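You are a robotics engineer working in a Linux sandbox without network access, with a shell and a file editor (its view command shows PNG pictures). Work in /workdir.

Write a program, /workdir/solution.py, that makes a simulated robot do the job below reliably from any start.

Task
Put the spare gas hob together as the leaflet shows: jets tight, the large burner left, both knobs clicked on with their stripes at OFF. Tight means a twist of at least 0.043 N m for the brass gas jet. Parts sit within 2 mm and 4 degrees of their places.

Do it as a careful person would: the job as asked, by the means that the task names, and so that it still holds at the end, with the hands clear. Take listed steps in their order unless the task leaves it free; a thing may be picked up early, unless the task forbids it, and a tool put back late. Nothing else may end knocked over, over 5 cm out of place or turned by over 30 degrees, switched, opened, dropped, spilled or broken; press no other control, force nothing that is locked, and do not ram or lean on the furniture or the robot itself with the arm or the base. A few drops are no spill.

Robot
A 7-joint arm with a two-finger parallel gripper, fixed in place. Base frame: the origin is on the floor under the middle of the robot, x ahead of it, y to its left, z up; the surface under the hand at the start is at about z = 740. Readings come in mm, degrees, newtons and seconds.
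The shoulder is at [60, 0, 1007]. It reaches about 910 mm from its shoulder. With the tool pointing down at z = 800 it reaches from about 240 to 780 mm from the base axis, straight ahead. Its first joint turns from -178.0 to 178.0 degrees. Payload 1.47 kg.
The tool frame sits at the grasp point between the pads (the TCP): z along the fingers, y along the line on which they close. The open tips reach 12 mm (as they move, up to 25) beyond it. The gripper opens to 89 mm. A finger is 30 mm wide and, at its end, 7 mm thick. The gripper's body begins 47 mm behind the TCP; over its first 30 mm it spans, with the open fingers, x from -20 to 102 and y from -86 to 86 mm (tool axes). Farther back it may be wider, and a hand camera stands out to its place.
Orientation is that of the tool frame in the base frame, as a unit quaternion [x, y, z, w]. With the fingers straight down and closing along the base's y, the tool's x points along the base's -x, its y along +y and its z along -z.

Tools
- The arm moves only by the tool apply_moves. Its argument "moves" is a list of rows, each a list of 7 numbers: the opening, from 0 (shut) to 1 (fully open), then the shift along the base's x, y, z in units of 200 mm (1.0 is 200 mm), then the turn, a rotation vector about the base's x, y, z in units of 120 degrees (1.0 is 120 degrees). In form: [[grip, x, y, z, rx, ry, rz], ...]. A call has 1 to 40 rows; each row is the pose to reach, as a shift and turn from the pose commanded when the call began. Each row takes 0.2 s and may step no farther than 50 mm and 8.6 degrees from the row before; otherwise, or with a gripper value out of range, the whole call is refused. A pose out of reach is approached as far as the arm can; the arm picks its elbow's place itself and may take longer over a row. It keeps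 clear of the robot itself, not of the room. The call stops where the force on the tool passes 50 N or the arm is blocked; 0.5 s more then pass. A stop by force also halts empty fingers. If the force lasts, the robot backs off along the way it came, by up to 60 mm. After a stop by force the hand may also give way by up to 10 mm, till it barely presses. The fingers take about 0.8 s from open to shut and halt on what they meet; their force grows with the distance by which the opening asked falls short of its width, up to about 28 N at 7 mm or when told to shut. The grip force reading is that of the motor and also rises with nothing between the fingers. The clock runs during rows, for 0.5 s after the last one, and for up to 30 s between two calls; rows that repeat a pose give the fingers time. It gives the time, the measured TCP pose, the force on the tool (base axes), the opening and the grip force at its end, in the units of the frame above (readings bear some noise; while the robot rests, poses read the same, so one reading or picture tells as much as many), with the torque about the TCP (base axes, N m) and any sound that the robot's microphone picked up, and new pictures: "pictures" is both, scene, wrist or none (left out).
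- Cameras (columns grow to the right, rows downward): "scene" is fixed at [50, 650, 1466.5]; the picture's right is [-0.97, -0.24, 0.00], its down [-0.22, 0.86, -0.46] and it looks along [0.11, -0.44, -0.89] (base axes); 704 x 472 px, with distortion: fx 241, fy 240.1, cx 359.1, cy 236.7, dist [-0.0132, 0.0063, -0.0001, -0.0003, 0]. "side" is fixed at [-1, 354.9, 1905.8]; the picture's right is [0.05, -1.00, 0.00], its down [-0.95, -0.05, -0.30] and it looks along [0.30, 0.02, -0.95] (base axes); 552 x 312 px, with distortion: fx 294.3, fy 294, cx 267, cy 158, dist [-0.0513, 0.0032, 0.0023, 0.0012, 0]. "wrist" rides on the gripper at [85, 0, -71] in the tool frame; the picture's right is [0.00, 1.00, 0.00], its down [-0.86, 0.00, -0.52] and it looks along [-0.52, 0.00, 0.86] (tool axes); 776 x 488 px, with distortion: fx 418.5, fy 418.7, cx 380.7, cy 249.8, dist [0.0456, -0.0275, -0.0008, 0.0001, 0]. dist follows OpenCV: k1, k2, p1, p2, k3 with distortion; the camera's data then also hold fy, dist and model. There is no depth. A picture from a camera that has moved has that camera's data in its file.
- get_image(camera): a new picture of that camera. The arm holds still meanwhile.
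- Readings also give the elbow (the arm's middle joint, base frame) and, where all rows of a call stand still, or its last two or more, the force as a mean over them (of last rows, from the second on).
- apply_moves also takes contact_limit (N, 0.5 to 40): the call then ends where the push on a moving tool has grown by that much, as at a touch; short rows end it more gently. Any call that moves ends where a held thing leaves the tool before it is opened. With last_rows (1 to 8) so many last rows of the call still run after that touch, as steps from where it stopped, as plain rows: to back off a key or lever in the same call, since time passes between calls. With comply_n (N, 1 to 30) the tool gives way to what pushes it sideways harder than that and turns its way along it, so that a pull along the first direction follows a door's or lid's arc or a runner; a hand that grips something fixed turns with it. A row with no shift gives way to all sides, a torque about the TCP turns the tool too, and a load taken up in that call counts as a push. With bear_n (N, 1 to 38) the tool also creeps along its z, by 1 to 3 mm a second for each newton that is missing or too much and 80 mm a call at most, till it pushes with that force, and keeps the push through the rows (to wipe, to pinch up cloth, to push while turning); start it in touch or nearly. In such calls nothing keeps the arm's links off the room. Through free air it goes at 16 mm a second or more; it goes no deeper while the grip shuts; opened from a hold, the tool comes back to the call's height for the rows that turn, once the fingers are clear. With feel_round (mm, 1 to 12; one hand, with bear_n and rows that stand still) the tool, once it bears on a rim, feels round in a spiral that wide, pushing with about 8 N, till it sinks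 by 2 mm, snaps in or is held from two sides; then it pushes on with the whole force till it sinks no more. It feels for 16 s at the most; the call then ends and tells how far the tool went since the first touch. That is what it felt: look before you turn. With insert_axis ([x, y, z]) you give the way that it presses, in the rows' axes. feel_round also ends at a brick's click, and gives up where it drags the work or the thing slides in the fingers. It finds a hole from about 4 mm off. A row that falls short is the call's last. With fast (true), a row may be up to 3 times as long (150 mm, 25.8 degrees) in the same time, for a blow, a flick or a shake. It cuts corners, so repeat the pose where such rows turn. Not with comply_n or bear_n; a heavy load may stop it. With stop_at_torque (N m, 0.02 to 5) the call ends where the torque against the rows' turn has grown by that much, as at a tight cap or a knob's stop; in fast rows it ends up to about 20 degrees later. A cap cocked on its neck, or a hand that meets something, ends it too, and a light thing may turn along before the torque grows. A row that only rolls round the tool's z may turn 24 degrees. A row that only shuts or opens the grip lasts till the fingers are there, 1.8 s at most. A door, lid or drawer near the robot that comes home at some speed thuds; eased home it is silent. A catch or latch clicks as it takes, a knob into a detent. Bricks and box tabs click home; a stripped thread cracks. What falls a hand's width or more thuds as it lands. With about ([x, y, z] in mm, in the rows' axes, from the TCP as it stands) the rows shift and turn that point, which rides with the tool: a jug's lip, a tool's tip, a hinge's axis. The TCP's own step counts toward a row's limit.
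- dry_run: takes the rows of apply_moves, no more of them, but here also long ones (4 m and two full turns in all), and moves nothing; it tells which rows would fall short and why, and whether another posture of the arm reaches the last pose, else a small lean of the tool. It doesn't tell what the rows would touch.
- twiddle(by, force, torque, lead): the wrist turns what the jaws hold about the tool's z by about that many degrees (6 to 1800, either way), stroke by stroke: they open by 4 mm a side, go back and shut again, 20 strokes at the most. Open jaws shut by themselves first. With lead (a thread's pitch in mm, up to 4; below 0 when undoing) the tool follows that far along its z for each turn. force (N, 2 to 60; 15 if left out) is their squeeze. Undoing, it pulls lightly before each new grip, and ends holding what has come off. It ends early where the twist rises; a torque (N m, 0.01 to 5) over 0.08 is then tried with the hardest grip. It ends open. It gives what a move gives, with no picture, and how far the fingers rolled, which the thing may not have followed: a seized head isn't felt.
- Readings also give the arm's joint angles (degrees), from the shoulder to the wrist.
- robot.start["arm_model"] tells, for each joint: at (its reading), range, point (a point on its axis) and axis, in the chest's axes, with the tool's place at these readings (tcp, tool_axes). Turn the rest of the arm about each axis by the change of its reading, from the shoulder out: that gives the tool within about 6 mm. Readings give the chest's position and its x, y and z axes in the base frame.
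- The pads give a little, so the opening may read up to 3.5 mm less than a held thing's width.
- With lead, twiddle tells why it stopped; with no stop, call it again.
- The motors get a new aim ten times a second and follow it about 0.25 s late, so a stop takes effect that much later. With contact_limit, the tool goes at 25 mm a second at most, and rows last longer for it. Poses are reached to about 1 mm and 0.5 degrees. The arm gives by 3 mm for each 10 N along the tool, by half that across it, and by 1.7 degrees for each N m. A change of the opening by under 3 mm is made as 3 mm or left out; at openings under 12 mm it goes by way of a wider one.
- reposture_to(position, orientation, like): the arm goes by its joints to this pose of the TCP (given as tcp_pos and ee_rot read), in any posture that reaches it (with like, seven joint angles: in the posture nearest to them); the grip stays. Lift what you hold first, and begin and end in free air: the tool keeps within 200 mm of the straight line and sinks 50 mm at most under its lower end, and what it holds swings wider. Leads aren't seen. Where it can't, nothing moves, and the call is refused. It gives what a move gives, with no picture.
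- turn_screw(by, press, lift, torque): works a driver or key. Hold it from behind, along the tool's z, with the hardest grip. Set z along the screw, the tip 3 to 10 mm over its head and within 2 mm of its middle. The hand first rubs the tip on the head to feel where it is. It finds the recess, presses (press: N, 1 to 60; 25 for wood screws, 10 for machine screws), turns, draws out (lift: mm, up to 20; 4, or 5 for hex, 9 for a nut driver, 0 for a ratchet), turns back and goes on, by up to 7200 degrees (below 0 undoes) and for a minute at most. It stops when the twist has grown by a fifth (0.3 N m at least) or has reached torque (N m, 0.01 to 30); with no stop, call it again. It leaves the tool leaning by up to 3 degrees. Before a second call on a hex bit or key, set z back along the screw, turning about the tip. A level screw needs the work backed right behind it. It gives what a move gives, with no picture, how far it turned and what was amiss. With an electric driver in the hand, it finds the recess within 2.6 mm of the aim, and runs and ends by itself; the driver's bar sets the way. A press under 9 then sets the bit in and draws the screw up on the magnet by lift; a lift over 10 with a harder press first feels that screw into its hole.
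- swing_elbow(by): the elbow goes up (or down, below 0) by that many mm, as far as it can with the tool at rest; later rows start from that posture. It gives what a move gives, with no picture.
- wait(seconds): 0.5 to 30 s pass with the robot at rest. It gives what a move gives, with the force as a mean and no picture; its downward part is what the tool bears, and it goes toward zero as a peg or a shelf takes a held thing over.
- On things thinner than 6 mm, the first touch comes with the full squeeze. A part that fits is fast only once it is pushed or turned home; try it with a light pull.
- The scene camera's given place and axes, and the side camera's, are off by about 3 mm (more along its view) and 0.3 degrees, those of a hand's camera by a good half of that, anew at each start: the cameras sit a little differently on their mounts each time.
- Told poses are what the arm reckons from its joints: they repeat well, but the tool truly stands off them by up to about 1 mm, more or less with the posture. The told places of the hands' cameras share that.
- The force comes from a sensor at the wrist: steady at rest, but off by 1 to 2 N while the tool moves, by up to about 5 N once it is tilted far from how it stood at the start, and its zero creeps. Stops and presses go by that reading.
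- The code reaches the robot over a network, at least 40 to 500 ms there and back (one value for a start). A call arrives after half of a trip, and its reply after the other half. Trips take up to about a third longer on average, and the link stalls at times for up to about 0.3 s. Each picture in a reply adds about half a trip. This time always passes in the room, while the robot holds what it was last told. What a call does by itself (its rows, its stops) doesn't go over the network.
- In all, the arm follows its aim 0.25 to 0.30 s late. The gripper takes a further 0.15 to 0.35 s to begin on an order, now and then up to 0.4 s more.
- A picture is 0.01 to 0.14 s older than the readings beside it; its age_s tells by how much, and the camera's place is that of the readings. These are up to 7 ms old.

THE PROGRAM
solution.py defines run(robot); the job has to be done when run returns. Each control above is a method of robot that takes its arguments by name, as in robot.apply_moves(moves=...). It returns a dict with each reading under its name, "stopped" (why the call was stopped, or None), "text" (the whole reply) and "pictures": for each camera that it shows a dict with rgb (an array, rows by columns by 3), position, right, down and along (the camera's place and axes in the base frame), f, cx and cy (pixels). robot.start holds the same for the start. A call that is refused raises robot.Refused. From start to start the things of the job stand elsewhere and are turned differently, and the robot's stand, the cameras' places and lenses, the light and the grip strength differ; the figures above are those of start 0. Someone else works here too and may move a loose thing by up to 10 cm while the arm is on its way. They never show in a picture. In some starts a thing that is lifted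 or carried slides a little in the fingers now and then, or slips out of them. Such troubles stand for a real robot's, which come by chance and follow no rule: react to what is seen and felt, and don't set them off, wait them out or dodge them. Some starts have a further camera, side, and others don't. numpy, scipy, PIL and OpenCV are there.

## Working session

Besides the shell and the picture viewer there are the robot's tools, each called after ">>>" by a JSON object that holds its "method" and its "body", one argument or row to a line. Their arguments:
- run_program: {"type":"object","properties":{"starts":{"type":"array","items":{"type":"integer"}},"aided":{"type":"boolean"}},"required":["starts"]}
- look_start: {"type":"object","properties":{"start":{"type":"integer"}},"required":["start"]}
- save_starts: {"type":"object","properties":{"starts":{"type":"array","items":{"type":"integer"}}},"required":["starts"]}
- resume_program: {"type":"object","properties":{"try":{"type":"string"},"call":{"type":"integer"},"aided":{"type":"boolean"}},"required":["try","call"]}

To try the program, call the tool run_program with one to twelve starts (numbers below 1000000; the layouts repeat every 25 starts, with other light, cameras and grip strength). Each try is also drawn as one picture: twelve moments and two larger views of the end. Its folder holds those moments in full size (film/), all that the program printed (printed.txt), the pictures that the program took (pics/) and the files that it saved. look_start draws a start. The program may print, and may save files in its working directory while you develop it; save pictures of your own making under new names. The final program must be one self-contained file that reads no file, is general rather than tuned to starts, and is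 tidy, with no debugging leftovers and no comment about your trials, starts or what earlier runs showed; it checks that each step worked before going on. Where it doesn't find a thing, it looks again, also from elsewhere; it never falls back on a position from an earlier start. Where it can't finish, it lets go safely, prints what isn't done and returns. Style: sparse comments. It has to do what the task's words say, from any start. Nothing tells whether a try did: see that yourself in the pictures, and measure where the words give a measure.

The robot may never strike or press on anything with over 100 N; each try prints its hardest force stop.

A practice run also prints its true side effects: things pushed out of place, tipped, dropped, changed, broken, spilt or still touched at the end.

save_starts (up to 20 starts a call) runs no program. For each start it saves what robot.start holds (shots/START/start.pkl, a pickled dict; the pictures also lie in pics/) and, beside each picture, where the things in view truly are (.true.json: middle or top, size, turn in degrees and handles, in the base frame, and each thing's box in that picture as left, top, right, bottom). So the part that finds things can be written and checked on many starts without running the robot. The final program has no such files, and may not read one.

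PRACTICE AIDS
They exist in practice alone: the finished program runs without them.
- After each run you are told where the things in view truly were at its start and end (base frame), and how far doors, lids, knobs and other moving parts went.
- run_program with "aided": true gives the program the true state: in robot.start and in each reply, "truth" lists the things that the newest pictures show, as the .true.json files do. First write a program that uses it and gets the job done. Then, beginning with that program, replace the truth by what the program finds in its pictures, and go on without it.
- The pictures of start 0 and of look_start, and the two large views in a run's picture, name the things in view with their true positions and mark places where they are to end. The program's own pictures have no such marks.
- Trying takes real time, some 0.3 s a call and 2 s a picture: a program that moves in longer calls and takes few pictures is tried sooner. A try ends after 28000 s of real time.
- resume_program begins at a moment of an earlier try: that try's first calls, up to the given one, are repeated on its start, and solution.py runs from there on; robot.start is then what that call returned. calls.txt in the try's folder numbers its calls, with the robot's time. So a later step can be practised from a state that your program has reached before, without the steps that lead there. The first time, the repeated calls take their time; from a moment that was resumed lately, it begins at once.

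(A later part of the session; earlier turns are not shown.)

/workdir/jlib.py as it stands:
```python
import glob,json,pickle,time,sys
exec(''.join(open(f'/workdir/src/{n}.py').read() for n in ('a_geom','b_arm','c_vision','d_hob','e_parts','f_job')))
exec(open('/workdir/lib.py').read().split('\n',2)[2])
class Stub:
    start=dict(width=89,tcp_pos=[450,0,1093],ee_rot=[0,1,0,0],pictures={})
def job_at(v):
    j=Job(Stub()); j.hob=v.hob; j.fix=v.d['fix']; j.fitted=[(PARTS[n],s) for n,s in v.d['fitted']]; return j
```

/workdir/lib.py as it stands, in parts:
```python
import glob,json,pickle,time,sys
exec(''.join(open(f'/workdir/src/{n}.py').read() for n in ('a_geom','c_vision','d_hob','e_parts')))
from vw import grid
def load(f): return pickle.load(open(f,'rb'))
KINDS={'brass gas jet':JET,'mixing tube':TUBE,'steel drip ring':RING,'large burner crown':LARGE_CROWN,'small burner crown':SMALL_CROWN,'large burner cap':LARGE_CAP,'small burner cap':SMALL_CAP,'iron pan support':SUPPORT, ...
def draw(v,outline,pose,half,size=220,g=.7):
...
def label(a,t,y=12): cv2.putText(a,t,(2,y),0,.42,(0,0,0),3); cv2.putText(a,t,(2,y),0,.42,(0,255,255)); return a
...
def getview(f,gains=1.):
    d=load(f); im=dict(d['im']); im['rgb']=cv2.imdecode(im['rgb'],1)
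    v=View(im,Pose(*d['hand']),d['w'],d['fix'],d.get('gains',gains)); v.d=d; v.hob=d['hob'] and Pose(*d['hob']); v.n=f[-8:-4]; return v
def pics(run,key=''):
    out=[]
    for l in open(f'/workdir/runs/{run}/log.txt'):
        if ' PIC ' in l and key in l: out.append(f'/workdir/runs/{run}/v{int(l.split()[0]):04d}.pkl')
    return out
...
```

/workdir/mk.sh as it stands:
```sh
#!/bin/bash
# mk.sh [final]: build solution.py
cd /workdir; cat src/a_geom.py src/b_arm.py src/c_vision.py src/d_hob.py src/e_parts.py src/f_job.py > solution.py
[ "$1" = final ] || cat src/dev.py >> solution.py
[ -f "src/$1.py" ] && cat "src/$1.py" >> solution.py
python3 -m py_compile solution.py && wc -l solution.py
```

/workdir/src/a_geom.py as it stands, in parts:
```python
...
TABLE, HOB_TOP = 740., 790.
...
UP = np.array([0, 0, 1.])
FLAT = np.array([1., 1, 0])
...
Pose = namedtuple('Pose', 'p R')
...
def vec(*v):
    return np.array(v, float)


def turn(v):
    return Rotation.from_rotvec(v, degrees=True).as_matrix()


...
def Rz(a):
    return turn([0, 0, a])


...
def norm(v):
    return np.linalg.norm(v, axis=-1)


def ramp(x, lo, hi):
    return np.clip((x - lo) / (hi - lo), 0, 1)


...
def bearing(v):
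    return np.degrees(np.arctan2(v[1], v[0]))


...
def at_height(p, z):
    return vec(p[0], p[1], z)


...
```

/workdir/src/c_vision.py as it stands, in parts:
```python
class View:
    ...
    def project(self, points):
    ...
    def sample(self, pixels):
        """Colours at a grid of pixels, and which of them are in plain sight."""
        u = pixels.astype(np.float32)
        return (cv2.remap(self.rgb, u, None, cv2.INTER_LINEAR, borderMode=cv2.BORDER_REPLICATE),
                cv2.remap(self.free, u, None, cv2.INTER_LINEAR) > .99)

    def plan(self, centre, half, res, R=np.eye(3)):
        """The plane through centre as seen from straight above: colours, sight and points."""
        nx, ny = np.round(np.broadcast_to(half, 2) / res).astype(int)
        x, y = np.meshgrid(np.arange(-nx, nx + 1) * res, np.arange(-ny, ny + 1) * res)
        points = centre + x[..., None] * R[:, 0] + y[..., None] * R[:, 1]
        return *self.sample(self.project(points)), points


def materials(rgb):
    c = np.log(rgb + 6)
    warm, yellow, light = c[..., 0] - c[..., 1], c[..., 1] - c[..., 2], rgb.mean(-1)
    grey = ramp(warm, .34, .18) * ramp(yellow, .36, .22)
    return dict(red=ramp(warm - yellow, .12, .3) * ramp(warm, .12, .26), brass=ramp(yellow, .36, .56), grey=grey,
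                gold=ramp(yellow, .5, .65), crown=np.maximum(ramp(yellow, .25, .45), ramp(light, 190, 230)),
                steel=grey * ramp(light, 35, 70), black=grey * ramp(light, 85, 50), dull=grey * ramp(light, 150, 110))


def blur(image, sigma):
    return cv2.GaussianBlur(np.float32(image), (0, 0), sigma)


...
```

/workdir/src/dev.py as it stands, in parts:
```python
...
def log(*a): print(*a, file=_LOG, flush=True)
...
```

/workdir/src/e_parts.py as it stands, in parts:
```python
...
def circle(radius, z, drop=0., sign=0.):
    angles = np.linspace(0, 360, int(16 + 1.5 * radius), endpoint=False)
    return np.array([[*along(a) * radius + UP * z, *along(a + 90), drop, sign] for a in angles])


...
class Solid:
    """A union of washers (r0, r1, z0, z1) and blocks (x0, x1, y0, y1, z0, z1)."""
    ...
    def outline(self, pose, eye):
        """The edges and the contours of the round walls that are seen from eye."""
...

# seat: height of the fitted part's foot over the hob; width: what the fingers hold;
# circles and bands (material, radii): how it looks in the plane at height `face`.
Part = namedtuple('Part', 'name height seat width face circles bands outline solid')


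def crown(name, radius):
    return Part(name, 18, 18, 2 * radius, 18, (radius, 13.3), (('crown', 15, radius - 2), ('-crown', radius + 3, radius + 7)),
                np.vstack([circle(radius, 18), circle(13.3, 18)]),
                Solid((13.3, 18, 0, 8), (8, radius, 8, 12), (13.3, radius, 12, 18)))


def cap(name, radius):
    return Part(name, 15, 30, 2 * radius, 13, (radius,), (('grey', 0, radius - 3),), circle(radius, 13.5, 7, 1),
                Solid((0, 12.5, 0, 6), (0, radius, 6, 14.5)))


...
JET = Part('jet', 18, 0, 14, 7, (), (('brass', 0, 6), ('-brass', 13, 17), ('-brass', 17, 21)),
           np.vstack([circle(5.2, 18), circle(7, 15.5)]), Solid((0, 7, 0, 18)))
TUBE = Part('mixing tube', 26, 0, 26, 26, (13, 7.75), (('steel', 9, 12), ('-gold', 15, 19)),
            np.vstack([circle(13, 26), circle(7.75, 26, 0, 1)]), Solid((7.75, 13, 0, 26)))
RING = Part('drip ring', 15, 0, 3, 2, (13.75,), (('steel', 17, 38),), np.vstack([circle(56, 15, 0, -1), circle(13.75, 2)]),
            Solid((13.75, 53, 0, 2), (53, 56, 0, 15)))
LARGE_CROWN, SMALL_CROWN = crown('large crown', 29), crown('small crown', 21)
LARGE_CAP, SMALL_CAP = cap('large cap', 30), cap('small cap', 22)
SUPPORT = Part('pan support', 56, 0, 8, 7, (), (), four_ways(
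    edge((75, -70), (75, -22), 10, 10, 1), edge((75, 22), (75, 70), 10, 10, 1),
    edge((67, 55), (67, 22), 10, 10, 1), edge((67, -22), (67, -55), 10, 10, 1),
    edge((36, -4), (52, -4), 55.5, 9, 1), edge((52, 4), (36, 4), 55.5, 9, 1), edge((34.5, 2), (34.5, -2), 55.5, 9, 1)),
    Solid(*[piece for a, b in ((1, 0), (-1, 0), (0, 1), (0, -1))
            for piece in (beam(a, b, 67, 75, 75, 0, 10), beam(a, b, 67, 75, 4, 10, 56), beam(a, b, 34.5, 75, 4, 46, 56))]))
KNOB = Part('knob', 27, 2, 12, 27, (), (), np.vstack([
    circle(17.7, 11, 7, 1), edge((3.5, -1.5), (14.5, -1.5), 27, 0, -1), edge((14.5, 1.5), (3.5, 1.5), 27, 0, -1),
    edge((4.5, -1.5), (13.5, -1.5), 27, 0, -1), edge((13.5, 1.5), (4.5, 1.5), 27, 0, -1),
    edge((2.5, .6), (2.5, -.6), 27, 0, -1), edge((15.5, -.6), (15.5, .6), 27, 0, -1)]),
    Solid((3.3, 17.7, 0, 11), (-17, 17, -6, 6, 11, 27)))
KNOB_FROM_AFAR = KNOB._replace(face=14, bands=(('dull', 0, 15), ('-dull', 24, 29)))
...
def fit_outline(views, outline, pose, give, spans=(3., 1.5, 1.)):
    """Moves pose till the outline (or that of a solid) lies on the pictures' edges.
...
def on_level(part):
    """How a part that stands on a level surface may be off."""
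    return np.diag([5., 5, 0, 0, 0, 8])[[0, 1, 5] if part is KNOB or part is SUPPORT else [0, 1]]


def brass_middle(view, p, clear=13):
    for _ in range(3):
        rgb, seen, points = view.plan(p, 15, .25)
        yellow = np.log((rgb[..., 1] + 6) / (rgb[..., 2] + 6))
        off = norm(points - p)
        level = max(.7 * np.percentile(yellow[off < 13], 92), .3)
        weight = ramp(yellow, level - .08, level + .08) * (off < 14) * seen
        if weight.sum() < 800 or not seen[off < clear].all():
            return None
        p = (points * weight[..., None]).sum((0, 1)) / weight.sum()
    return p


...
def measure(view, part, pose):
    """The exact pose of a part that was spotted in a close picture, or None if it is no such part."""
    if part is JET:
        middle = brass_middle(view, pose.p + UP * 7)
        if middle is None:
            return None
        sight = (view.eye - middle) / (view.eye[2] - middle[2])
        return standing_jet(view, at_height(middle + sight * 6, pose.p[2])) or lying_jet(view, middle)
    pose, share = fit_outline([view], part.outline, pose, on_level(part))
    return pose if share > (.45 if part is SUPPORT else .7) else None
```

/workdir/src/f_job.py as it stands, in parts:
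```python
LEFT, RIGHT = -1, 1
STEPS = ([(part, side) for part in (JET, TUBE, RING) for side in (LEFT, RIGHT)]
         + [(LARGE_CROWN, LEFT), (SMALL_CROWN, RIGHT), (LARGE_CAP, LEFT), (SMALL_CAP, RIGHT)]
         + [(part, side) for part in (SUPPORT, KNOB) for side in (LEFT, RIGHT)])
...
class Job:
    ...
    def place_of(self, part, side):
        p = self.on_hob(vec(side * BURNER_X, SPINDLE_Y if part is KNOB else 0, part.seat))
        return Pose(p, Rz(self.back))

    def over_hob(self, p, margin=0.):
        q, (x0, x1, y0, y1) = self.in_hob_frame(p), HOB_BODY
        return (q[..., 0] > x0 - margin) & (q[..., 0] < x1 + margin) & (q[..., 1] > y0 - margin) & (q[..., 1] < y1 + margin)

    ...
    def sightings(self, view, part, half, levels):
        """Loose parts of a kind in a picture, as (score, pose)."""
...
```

```bash
cd /workdir && cat > src/e_search.py <<'E'


def attitudes(part):
    """Turns about 13 degrees apart that a fallen part may have."""
    spins = range(0, 90, 6) if part is SUPPORT else (0, 45, 90, 135) if part is KNOB else (0,)
    for tilt in np.arange(0, {TUBE.name: 91, RING.name: 53, SUPPORT.name: 40}.get(part.name, 181), 180 / 14):
        for way, spin in product(np.linspace(0, 360, 1 + int(27 * np.sin(np.radians(tilt))), endpoint=False), spins):
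            yield Rz(way) @ turn([tilt, 0, 0]) @ Rz(spin)


def edge_maps(view, centre, half, material, known):
    """A plan of the edges that run in each of eight directions beside the material, but for the known ones."""
    rgb, seen, _ = view.plan(centre, half, .7)
    gy, gx = np.gradient(np.sqrt(blur(rgb, .5) + 10), axis=(0, 1))
    slopes = np.array([norm(gy * np.cos(a) - gx * np.sin(a)) for a in np.arange(8) * np.pi / 8])
    new = np.ones(seen.shape, np.uint8)
    for pose, part in known:
        points = pose.p + part.solid.outline(pose, view.eye)[:, :3] @ pose.R.T
        for pixel in to_plan(points, view.eye, centre, half):
            cv2.circle(new, pixel.tolist(), 2, 0, -1)
    edges = ramp(slopes - 1.5 * np.roll(slopes, 4, 0), .08, .4) * new * cv2.dilate(materials(rgb)[material], np.ones((7, 7)))
    return np.array([np.where(seen, blur(cv2.dilate(np.float32(e), np.ones((5, 5))), 1.5), .25) for e in edges], np.float32)


def to_plan(points, eye, centre, half):
    flat = eye[:2] + (points[..., :2] - eye[:2]) * (eye[2] - centre[2]) / (eye[2] - points[..., 2:])
    return np.clip(np.rint((flat - centre[:2] + half) / .7), 0, 2 * round(half / .7)).astype(int)


def rough_poses(views, part, centre, half, levels, known):
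    """Tries the part in every attitude at every place within half of centre. Returns (score, pose), best first."""
    span = half + 30 + 1.3 * norm(part.solid.edges[:, :2]).max()
    maps = [edge_maps(view, centre, span, part.material, known) for view in views]
    grid = centre * FLAT + np.arange(-half, half + 1, 3.)[:, None] * FLAT
    found = []
    for R in attitudes(part):
        heights = np.array(levels) - (part.solid.edges[:, :3] @ R[2]).min()
        score = np.zeros((len(heights), len(grid), len(grid)), np.float32)
        for view, edges in zip(views, maps):
            rows = part.solid.outline(Pose(centre, R), view.eye)
            rows = rows[np.linspace(0, len(rows) - 1, 36).astype(int)]
            offsets, tangents, sight = rows[:, :3] @ R.T, rows[:, 3:6] @ R.T, view.eye - centre
            ways = np.rint(bearing((tangents - tangents[:, 2:] * sight / sight[2]).T) / 22.5).astype(int) % 8
            for k, z in enumerate(heights):
                x, y = to_plan(grid + UP * z + offsets[:, None], view.eye, centre, span).T
                for way, rows, columns in zip(ways, y.T, x.T):
                    score[k] += edges[way].take(rows, 0).take(columns, 1)
        for _ in range(2):
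            k, i, j = np.unravel_index(score.argmax(), score.shape)
            found.append((score[k, i, j] / 36 / len(views), Pose(vec(grid[j, 0], grid[i, 1], heights[k]), R)))
            score[:, max(i - 6, 0):i + 7, max(j - 6, 0):j + 7] = 0
    return sorted(found, key=lambda f: -f[0])


def middle_of(part, pose):
    return pose.p + pose.R[:, 2] * part.height / 2


def fallen_poses(views, part, centre, half, levels, known):
    """Poses in any attitude that fit pictures from several sides, as (share of edges that fit, pose)."""
    found, tried = [], []
    for _, pose in rough_poses(views, part, centre, half, levels, known):
        if all(norm(middle_of(part, pose) - middle_of(part, other)) > 9 or pose.R[:, 2] @ other.R[:, 2] < .93 for other in tried):
            tried.append(pose)
            give = np.c_[np.eye(6)[:, :3] * 4, np.vstack([np.zeros((3, 3)), pose.R.T * 8])][:6 if part.solid.blocks else 5]
            pose, share = fit_outline(views, part.solid, pose, give, (4., 3., 2., 1.))
            found.append((share, pose))
            if len(tried) == 20:
                break
    return sorted(found, key=lambda f: -f[0])
E
python3 - <<'E'
s=open('/workdir/src/e_parts.py').read()
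s=s.replace("outline solid')","outline solid material')")
s=s.replace("(13.3, radius, 12, 18)))","(13.3, radius, 12, 18)), 'pale')").replace("(0, radius, 6, 14.5)))","(0, radius, 6, 14.5)), 'dull')")
s=s.replace("Solid((0, 7, 0, 18)))","Solid((0, 7, 0, 18)), 'brass')").replace("Solid((7.75, 13, 0, 26)))","Solid((7.75, 13, 0, 26)), 'steel')").replace("(53, 56, 0, 15)))","(53, 56, 0, 15)), 'steel')")
s=s.replace("4, 46, 56))]))","4, 46, 56))]), 'black')").replace("(-17, 17, -6, 6, 11, 27)))","(-17, 17, -6, 6, 11, 27)), 'black')")
open('/workdir/src/e_parts.py','w').write(s)
s=open('/workdir/src/c_vision.py').read()
s=s.replace("dull=grey * ramp(light, 150, 110))","dull=grey * ramp(light, 150, 110),\n                pale=np.maximum(ramp(yellow, .25, .45), grey * ramp(light, 90, 130)))")
open('/workdir/src/c_vision.py','w').write(s)
E
sed -i 's/e_parts.py src/e_parts.py src\/e_search.py src/' mk.sh; sed -i "s/'e_parts'/'e_parts','e_search'/" lib.py jlib.py; nproc
cat > t24.py <<'E'
exec(open('jlib.py').read())
from multiprocessing import Pool
cv2.setNumThreads(1)
S=list(load('strays.pkl').items())
def choose(l):
    l=sorted(l,key=lambda a:a[0]); out=[]
    c=vec(*l[0][2]['centre'])
    for ang in (22,12,5):
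      for cost,f,t in l:
        if len(out)==3 or cost>520: break
        if norm(vec(*t['centre'])-c)>1.5: continue
        v=getview(f); u=v.project(c); d=(v.eye-c)/norm(v.eye-c)
        if not(50<u[0]<726 and 50<u[1]<438 and v.free[int(u[1]),int(u[0])]): continue
        if all(d@(o.eye-c)/norm(o.eye-c)<np.cos(np.radians(ang)) for o in out): out.append(v)
    return out,l[0][2]
def one(i):
    k,l=S[i]; vs,t=choose(l)
    if len(vs)<2: return None
    part=KINDS[k[1]]; j=job_at(vs[0]); c=vec(*t['centre']); t0=time.time()
    lv=[HOB_TOP+d for d in (0,4,8,13)] if j.over_hob(c,-10) else [TABLE,TABLE+4]
    known=[(j.place_of(p,s),p) for p,s in j.fitted]
    F=fallen_poses(vs,part,at_height(c+[20,-25,0],lv[0]+10),70,lv,known)
    d=lambda f:f"{f[0]:.2f} e{norm(middle_of(part,f[1])-c):.1f} t{np.degrees(np.arccos(f[1].R[2,2])):.0f}"
    oth=[f for f in F if norm(middle_of(part,f[1])-middle_of(part,F[0][1]))>5 or f[1].R[:,2]@F[0][1].R[:,2]<.9]
    print(i,part.name,len(vs),'true',t['tilt'],'|',d(F[0]),'| next',d(oth[0]) if oth else '',f'{time.time()-t0:.0f}s',flush=True)
    p=F[0][1]
    return [label(draw(v,part.solid.outline(p,v.eye),p,80 if part is RING else 40,180),str(i)) for v in vs[:2]]
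ids=[int(a) for a in sys.argv[1:]] or range(len(S))
with Pool(4) as P: R=P.map(one,ids,1)
grid([a for r in R if r for a in r],8)
E
OMP_NUM_THREADS=1 timeout 560 python3 t24.py
```

```text
2
0 mixing tube 3 true 90 | 0.82 e1.0 t86 | next 0.82 e1.1 t94 5s
2 drip ring 2 true 29 | 0.69 e1.8 t29 | next 0.44 e7.8 t22 5s
4 large crown 2 true 180 | 0.86 e4.6 t177 | next 0.77 e6.2 t11 7s
5 small cap 3 true 159 | 0.85 e6.7 t21 | next 0.79 e36.9 t21 8s
9 mixing tube 3 true 90 | 0.85 e1.3 t88 | next 0.82 e0.9 t89 5s
7 small cap 3 true 162 | 0.70 e5.9 t18 | next 0.64 e37.3 t6 8s
6 large crown 3 true 180 | 0.87 e1.8 t180 | next 0.69 e1.7 t2 9s
10 drip ring 3 true 26 | 0.54 e1.8 t27 | next 0.46 e3.0 t26 7s
12 large cap 3 true 180 | 0.64 e5.0 t1 | next 0.58 e0.6 t179 6s
11 large crown 2 true 51 | 0.82 e1.6 t50 | next 0.48 e2.2 t164 6s
8 knob 3 true 127 | 0.79 e2.5 t131 | next 0.52 e1.5 t97 17s
14 large cap 3 true 180 | 0.89 e5.4 t1 | next 0.76 e0.9 t180 6s
15 large crown 2 true 14 | 0.87 e0.8 t15 | next 0.57 e1.3 t163 7s
17 small cap 3 true 180 | 0.97 e6.1 t1 | next 0.90 e1.4 t177 6s
16 large cap 3 true 180 | 0.89 e5.8 t1 | next 0.86 e1.2 t179 8s
18 large crown 3 true 15 | 0.80 e0.5 t15 | next 0.57 e7.9 t166 11s
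21 small cap 3 true 35 | 0.81 e2.5 t36 | next 0.69 e2.0 t18 8s
20 small cap 3 true 34 | 0.71 e1.8 t26 | next 0.64 e3.6 t22 7s
19 knob 3 true 127 | 0.78 e1.3 t130 | next 0.56 e4.8 t13 18s
23 mixing tube 3 true 90 | 0.83 e0.5 t92 | next 0.76 e0.3 t88 7s
25 mixing tube 3 true 90 | 0.81 e0.9 t90 | next 0.80 e1.0 t90 4s
22 knob 3 true 127 | 0.71 e1.9 t127 | next 0.60 e5.0 t56 19s
26 drip ring 3 true 27 | 0.59 e2.7 t25 | next 0.45 e6.0 t20 8s
24 knob 3 true 127 | 0.79 e0.8 t129 | next 0.51 e5.0 t96 18s
27 large cap 3 true 16 | 0.84 e1.4 t15 | next 0.51 e4.3 t165 8s
28 knob 3 true 127 | 0.69 e1.4 t126 | next 0.57 e6.7 t62 9s
```

View /workdir/m.png

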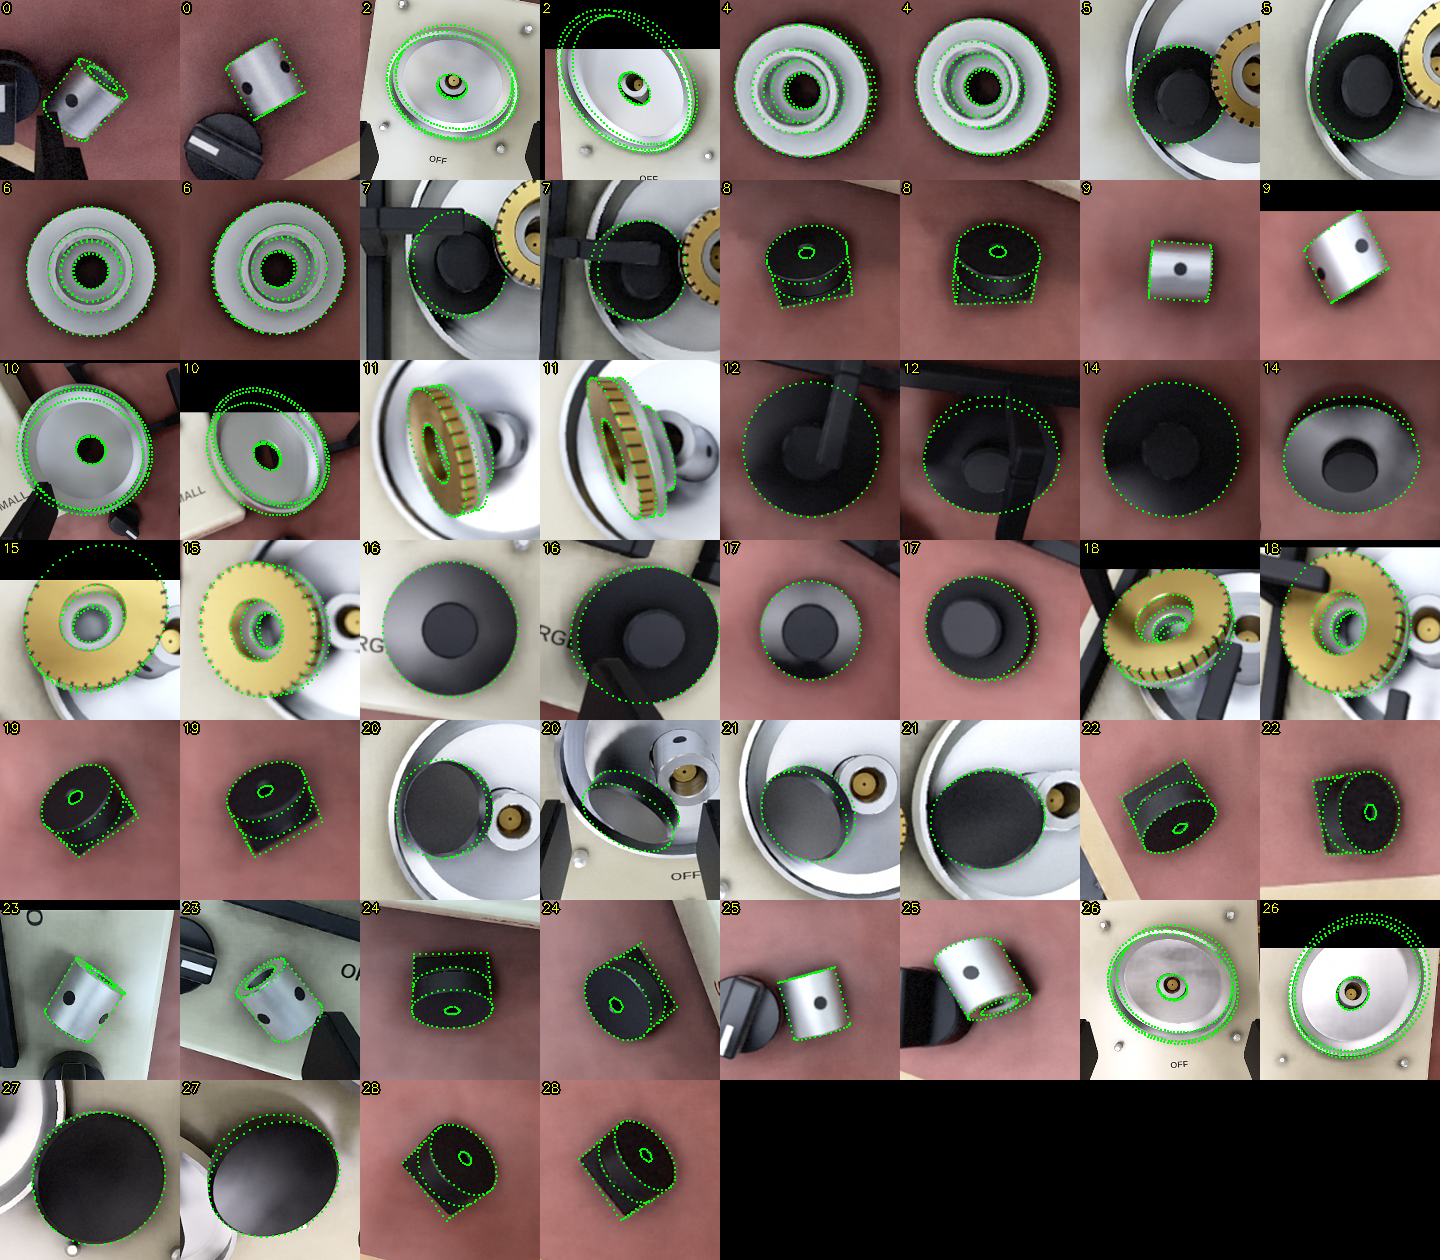

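```bash
cd /workdir
cat > t25.py <<'E'
exec(open('jlib.py').read())
S=list(load('strays.pkl').items())
exec(open('t24.py').read().split('\n',4)[4].split('def one')[0])
ims=[]
for i in (0,9,23,25):
    k,l=S[i]; vs,t=choose(l); c=vec(*t['centre']); lv=[HOB_TOP] if c[2]>790 else [TABLE]
    p=fallen_poses(vs,TUBE,at_height(c,lv[0]+10),12,lv,[])[0][1]
    for v in vs[:2]:
        e=(v.eye-p.p)@p.R; a,z=np.meshgrid(np.radians(bearing(e)+np.arange(-80,81)),np.arange(-20,151)*.2)
        rgb,_=v.sample(v.project(p.p+np.dstack([13*np.cos(a),13*np.sin(a),z])@p.R.T))
        im=np.uint8(rgb[...,::-1].clip(0,255)).copy(); im[[20,85,150],::4]=(0,255,0); ims.append(im)
# upright tubes, from the side
n=0
for f in pics('023_start50','sits_right')[2:6]+pics('023_start57','sits_right')[2:6]:
    v=getview(f); j=job_at(v); part,side=STEPS[len(j.fitted)]; p=j.place_of(TUBE,LEFT if side==RIGHT else RIGHT if part is RING else LEFT)
    p=fit_outline([v],TUBE.outline,p,on_level(TUBE))[0]
    e=(v.eye-p.p)@p.R; a,z=np.meshgrid(np.radians(bearing(e)+np.arange(-80,81)),np.arange(150,-21,-1)*.2)
    rgb,_=v.sample(v.project(p.p+np.dstack([13*np.cos(a),13*np.sin(a),z])@p.R.T))
    im=np.uint8(rgb[...,::-1].clip(0,255)).copy(); im[[20,85,150],::4]=(0,255,0); ims.append(im)
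grid(ims,8)
E
OMP_NUM_THREADS=1 python3 t25.py
```

```text
(no output)
```

View /workdir/m.png

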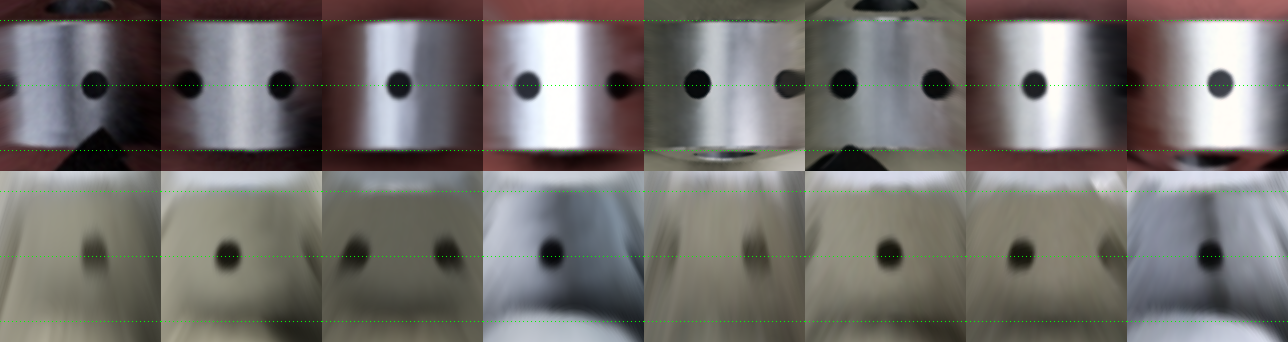

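```bash
cd /workdir && cat > t26.py <<'E'
exec(open('jlib.py').read())
import os
if not os.path.exists('faces.pkl'):
    out=[]
    for d in sorted(glob.glob('runs/02[123]_*')):
        fs=pics(d[5:],'examine')+pics(d[5:],'sits_right')
        seen={}
        for f in fs:
            D=load(f); im=D['im']
            for t in D['T']:
                if ('cap' in t['name'] or 'crown' in t['name']) and t['tilt'] in (0,180):
                    q=vec(*t['centre'])-im['position']; z=q@im['along']
                    if norm(q)>270 or abs(q@im['right'])/z>.6 or not -.45<q@im['down']/z<.08: continue
                    if 'crown' in t['name'] and any(n.endswith('cap') and n[:5]==t['name'][:5] for n,s in D['fitted']+[(STEPS[min(13,len(D['fitted']))][0].name,0)]): continue
                    k=(t['name'],t['tilt'],t['centre'][2]>800); seen[k]=seen.get(k,0)+1
                    if seen[k]<=(12 if t['tilt'] else 2): out.append((f,t))
    pickle.dump(out,open('faces.pkl','wb'))
def boss(view,pose):
    """pose: as if upright"""
    a,r=np.meshgrid(np.radians(np.arange(0,360,5)),np.arange(6,19,.25))
    best=0
    pts=pose.p+np.dstack([r*np.cos(a),r*np.sin(a),0*r+14.5+H])@pose.R.T
    lv=np.sqrt(view.sample(view.project(pts))[0].mean(-1)+10)
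    lv=cv2.GaussianBlur(np.tile(lv,3),(0,0),3,sigmaY=1)[:,72:144]
    st=abs(lv[6:]+lv[:-6]-2*lv[3:-3]); rr=r[3:-3,0]
    near=abs(rr-12.5)<2.5
    return np.median(st[near].max(0)), np.median(st[abs(rr-12.5)>3])
R={}
for f,t in load('faces.pkl'):
    v=getview(f); part=KINDS[t['name']]; p=Pose(vec(*t['centre'])-UP*part.height/2,np.eye(3))
    if 'cap' in t['name']:
        if t['tilt']: p=Pose(p.p-UP*5.5,p.R)
        p,s=fit_outline([v],part.outline,p,on_level(part)); H=5.5
        if s<.5: continue
        a,b=boss(v,p); x=a-3*b
    else:
        rgb,seen,pts=v.plan(p.p+UP*18,30,.5); r=norm(pts-p.p-UP*18); m=(r>14.5)&(r<part.width/2-2)
        x=np.percentile(np.log((rgb[...,1]+6)/(rgb[...,2]+6))[m],80)
    R.setdefault((part.name.split()[-1],t['tilt']),[]).append((round(float(x),3),f[5:-4]))
for k,l in R.items():
    l.sort(); print(k,len(l),l[:3],l[len(l)//2][0],l[-4:])
E
OMP_NUM_THREADS=1 timeout 570 python3 t26.py
```

```text
('crown', 0) 140 [(0.409, 'dir/runs/022_start36/v0451'), (0.534, 'dir/runs/021_start108/v0292'), (0.568, 'dir/runs/021_start85/v0295')] 0.786 [(1.222, 'dir/runs/021_start26/v0272'), (1.25, 'dir/runs/023_start12/v0377'), (1.259, 'dir/runs/023_start12/v0362'), (1.269, 'dir/runs/021_start12/v0557')]
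('cap', 0) 174 [(-0.069, 'dir/runs/021_start12/v0732'), (-0.067, 'dir/runs/022_start25/v0534'), (-0.067, 'dir/runs/022_start25/v0611')] -0.013 [(0.009, 'dir/runs/023_start52/v0323'), (0.011, 'dir/runs/021_start85/v0375'), (0.012, 'dir/runs/021_start54/v0307'), (0.015, 'dir/runs/022_start25/v0588')]
('cap', 180) 12 [(0.037, 'dir/runs/022_start32/v0735'), (0.052, 'dir/runs/022_start32/v0761'), (0.063, 'dir/runs/022_start32/v0765')] 0.148 [(0.18, 'dir/runs/022_start32/v0739'), (0.206, 'dir/runs/022_start32/v0705'), (0.236, 'dir/runs/022_start32/v0709'), (0.602, 'dir/runs/022_start32/v0956')]
```

```bash
cd /workdir && python3 - <<'E'
s=open('src/e_parts.py').read()
s=s.replace('''def brass_middle(''','''def wrong_side_up(view, part, pose):
    """Whether a crown or cap that was taken to be at pose shows its underside: grey metal, or the boss."""
    def rings(radii, z):
        a, r = np.meshgrid(np.radians(np.arange(0, 360, 5)), radii)
        return view.sample(view.project(pose.p + np.dstack([r * np.cos(a), r * np.sin(a), 0 * r + z]) @ pose.R.T))[0]

    if part in CROWNS:
        return np.percentile(materials(rings(np.arange(15, part.width / 2 - 2), 18))['crown'], 80) < .5
    if part not in CAPS:
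        return False
    radii = np.arange(6, 19, .25)
    light = np.sqrt(rings(radii, 20).mean(-1) + 10)
    light = cv2.GaussianBlur(np.tile(light, 3), (0, 0), 3, sigmaY=1)[:, 72:144]
    bend, off = abs(light[6:] + light[:-6] - 2 * light[3:-3]), abs(radii[3:-3] - 12.5)
    return np.median(bend[off < 2.5].max(0)) > 3 * np.median(bend[off > 3]) + .025


def brass_middle(''')
s=s.replace("""np.percentile(materials(rings(np.arange(15, part.width / 2 - 2), 18))['crown'], 80) < .5""","""np.percentile(materials(rings(np.arange(15, part.width / 2 - 2), 18))['brass'], 80) < .1""")
s=s.replace("LARGE_CROWN, SMALL_CROWN = crown(","CROWNS = LARGE_CROWN, SMALL_CROWN = crown(").replace("LARGE_CAP, SMALL_CAP = cap(","CAPS = LARGE_CAP, SMALL_CAP = cap(")
old=s[s.index('# seat: height'):s.index('def crown(')]
s=s.replace(old,'''class Part(namedtuple('Part', 'name height seat width face circles bands outline solid material')):
    """seat: height of the fitted part's foot over the hob; width: what the fingers hold;
    circles and bands (material, radii): how it looks in the plane at height `face`."""

    def __eq__(self, other):
        return self.name == other.name


''')
open('src/e_parts.py','w').write(s)
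E
cat > t27.py <<'E'
exec(open('jlib.py').read())
S=list(load('strays.pkl').items())
def boss(view,pose):
    a,r=np.meshgrid(np.radians(np.arange(0,360,5)),np.arange(6,19,.25))
    pts=pose.p+np.dstack([r*np.cos(a),r*np.sin(a),0*r+20])@pose.R.T
    lv=np.sqrt(view.sample(view.project(pts))[0].mean(-1)+10)
    lv=cv2.GaussianBlur(np.tile(lv,3),(0,0),3,sigmaY=1)[:,72:144]
    st=abs(lv[6:]+lv[:-6]-2*lv[3:-3]); rr=r[3:-3,0]
    return round(float(np.median(st[abs(rr-12.5)<2.5].max(0))),3), round(float(np.median(st[abs(rr-12.5)>3])),3)
exec(open('t24.py').read().split('\n',4)[4].split('def one')[0])
for i in (5,7,12,14,16,17,20,21,27):
    k,l=S[i]; vs,t=choose(l); c=vec(*t['centre']); part=KINDS[k[1]]; lv=[HOB_TOP,HOB_TOP+4] if c[2]>790 else [TABLE]
    p=fallen_poses(vs,part,at_height(c,lv[0]+10),9,lv,[])[0][1]
    if p.R[2,2]<0: p=Pose(p.p+p.R[:,2]*20.5,p.R@turn([180,0,0]))
    print(i,t['tilt'],[(boss(v,p),int(norm(v.eye-c)),bool(wrong_side_up(v,part,p))) for v in vs])
for n in (372,376,381):
    v=getview(f'runs/023_start53/v0{n}.pkl'); sc,p=max(job_at(v).sightings(v,SMALL_CAP,180,[TABLE]),key=lambda f:f[0])
    p,s=fit_outline([v],SMALL_CAP.outline,Pose(p.p-UP*5.5,p.R),on_level(SMALL_CAP)); print(n,round(s,2),boss(v,p))
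B=[]
for f,t in load('faces.pkl')[::3]:
    if 'cap' in t['name'] and t['tilt']==0:
        v=getview(f); part=KINDS[t['name']]; p,s=fit_outline([v],part.outline,Pose(vec(*t['centre'])-UP*7.5,np.eye(3)),on_level(part)); B.append(boss(v,p))
B=np.array(B); print(B.max(0),np.median(B,0),np.sort(B[:,0]/B[:,1])[-5:])
E
OMP_NUM_THREADS=1 timeout 570 python3 t27.py
```

```text
5 159 [((0.557, 0.026), 172, True), ((0.633, 0.024), 232, True), ((0.598, 0.023), 287, True)]
7 162 [((0.485, 0.033), 226, True), ((0.186, 0.032), 286, True), ((0.222, 0.048), 255, True)]
12 180 [((0.266, 0.021), 173, True), ((0.434, 0.022), 139, True), ((0.318, 0.023), 264, True)]
14 180 [((0.247, 0.016), 174, True), ((1.049, 0.016), 137, True), ((0.395, 0.018), 138, True)]
16 180 [((1.956, 0.015), 178, True), ((0.76, 0.016), 176, True), ((2.166, 0.012), 235, True)]
17 180 [((2.508, 0.016), 173, True), ((0.655, 0.021), 255, True), ((0.423, 0.015), 344, True)]
20 34 [((0.069, 0.037), 175, False), ((0.226, 0.048), 138, True), ((0.171, 0.051), 179, False)]
21 35 [((0.054, 0.031), 174, False), ((0.066, 0.024), 253, False), ((0.101, 0.037), 137, False)]
27 16 [((0.059, 0.019), 181, False), ((0.048, 0.017), 141, False), ((0.048, 0.017), 140, False)]
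372 1.0 (0.923, 0.022)
376 0.37 (2.429, 0.021)
381 0.51 (1.705, 0.031)
[0.134 0.05 ] [0.049 0.021] [3.31578947 3.33333333 3.36363636 3.37931034 3.5       ]
```

```bash
cd /workdir
python3 - <<'E'
s=open('src/e_parts.py').read()
old=s[s.index("class Part("):s.index('def crown(')]
s=s.replace(old,'''# seat: height of the fitted part's foot over the hob; width: what the fingers hold;
# circles and bands (material, radii): how it looks in the plane at height `face`.
Part = namedtuple('Part', 'name height seat width face circles bands outline solid material')


''')
s=s.replace("> 3 * np.median(bend[off > 3]) + .025","> 2 * np.median(bend[off > 3]) + .1")
s=s.replace("return pose if share > (.45 if part is SUPPORT else .7) else None","return pose if share > (.45 if part is SUPPORT else .7) and not wrong_side_up(view, part, pose) else None")
open('src/e_parts.py','w').write(s)
E
cat > t28.py <<'E'
# radial profile of edges on the ring, and shares of fitted parts in the pictures after each step
exec(open('jlib.py').read())
R={}
for d in sorted(glob.glob('runs/02[13]_*'))[::2]:
    for f in pics(d[5:],'sits_right'):
        v=getview(f); j=job_at(v); n=len(j.fitted); part,side=STEPS[n]
        for k,(p,s) in enumerate(STEPS[:n+1]):
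            if k<n and not (p in CAPS or p is SUPPORT and s==side) : continue
            if s!=side: continue
            pl=j.place_of(p,s); t=min([t for t in v.d['T'] if KINDS.get(t['name']) is p] or [None],key=lambda t:t and norm(vec(*t['centre'])-pl.p))
            ok=t and norm(vec(*t['centre'])-middle_of(p,pl))<3
            q,sh=fit_outline([v],p.outline,pl,on_level(p))
            R.setdefault((p.name,k==n,bool(ok)),[]).append((round(float(sh),2),round(float(norm(q.p-pl.p)),1),bool(wrong_side_up(v,p,q))))
for k,l in sorted(R.items()): print(k,len(l),sorted(l)[:3],max(a[1] for a in l),sum(a[2] for a in l))
E
OMP_NUM_THREADS=1 timeout 570 python3 t28.py
```

```text
('drip ring', True, True) 24 [(0.81, 1.5, False), (0.85, 0.1, False), (0.88, 0.7, False)] 1.9 0
('jet', True, True) 24 [(0.78, 0.5, False), (0.86, 0.3, False), (0.86, 0.5, False)] 0.6 0
('knob', True, True) 21 [(0.82, 0.1, False), (0.82, 0.4, False), (0.83, 0.2, False)] 0.8 0
('large cap', False, True) 22 [(0.63, 1.3, False), (0.66, 1.2, False), (0.66, 1.8, False)] 2.7 0
('large cap', True, True) 12 [(0.69, 2.2, False), (0.71, 1.8, False), (0.73, 2.0, False)] 2.6 0
('large crown', True, True) 12 [(0.95, 0.2, False), (0.95, 0.6, False), (0.96, 1.6, False)] 1.6 0
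('mixing tube', True, True) 24 [(0.76, 0.4, False), (0.84, 0.2, False), (0.84, 0.5, False)] 0.9 0
('pan support', False, True) 21 [(0.66, 1.4, False), (0.67, 1.4, False), (0.7, 1.0, False)] 1.4 0
('pan support', True, True) 22 [(0.71, 0.5, False), (0.74, 0.4, False), (0.76, 1.3, False)] 1.4 0
('small cap', False, True) 21 [(0.78, 0.7, False), (0.81, 0.6, False), (0.83, 0.8, False)] 1.0 0
('small cap', True, True) 11 [(0.9, 0.7, False), (0.92, 0.7, False), (0.94, 0.3, False)] 0.8 0
('small crown', True, True) 12 [(0.93, 1.5, False), (0.94, 0.3, False), (0.95, 0.9, False)] 1.5 0
```

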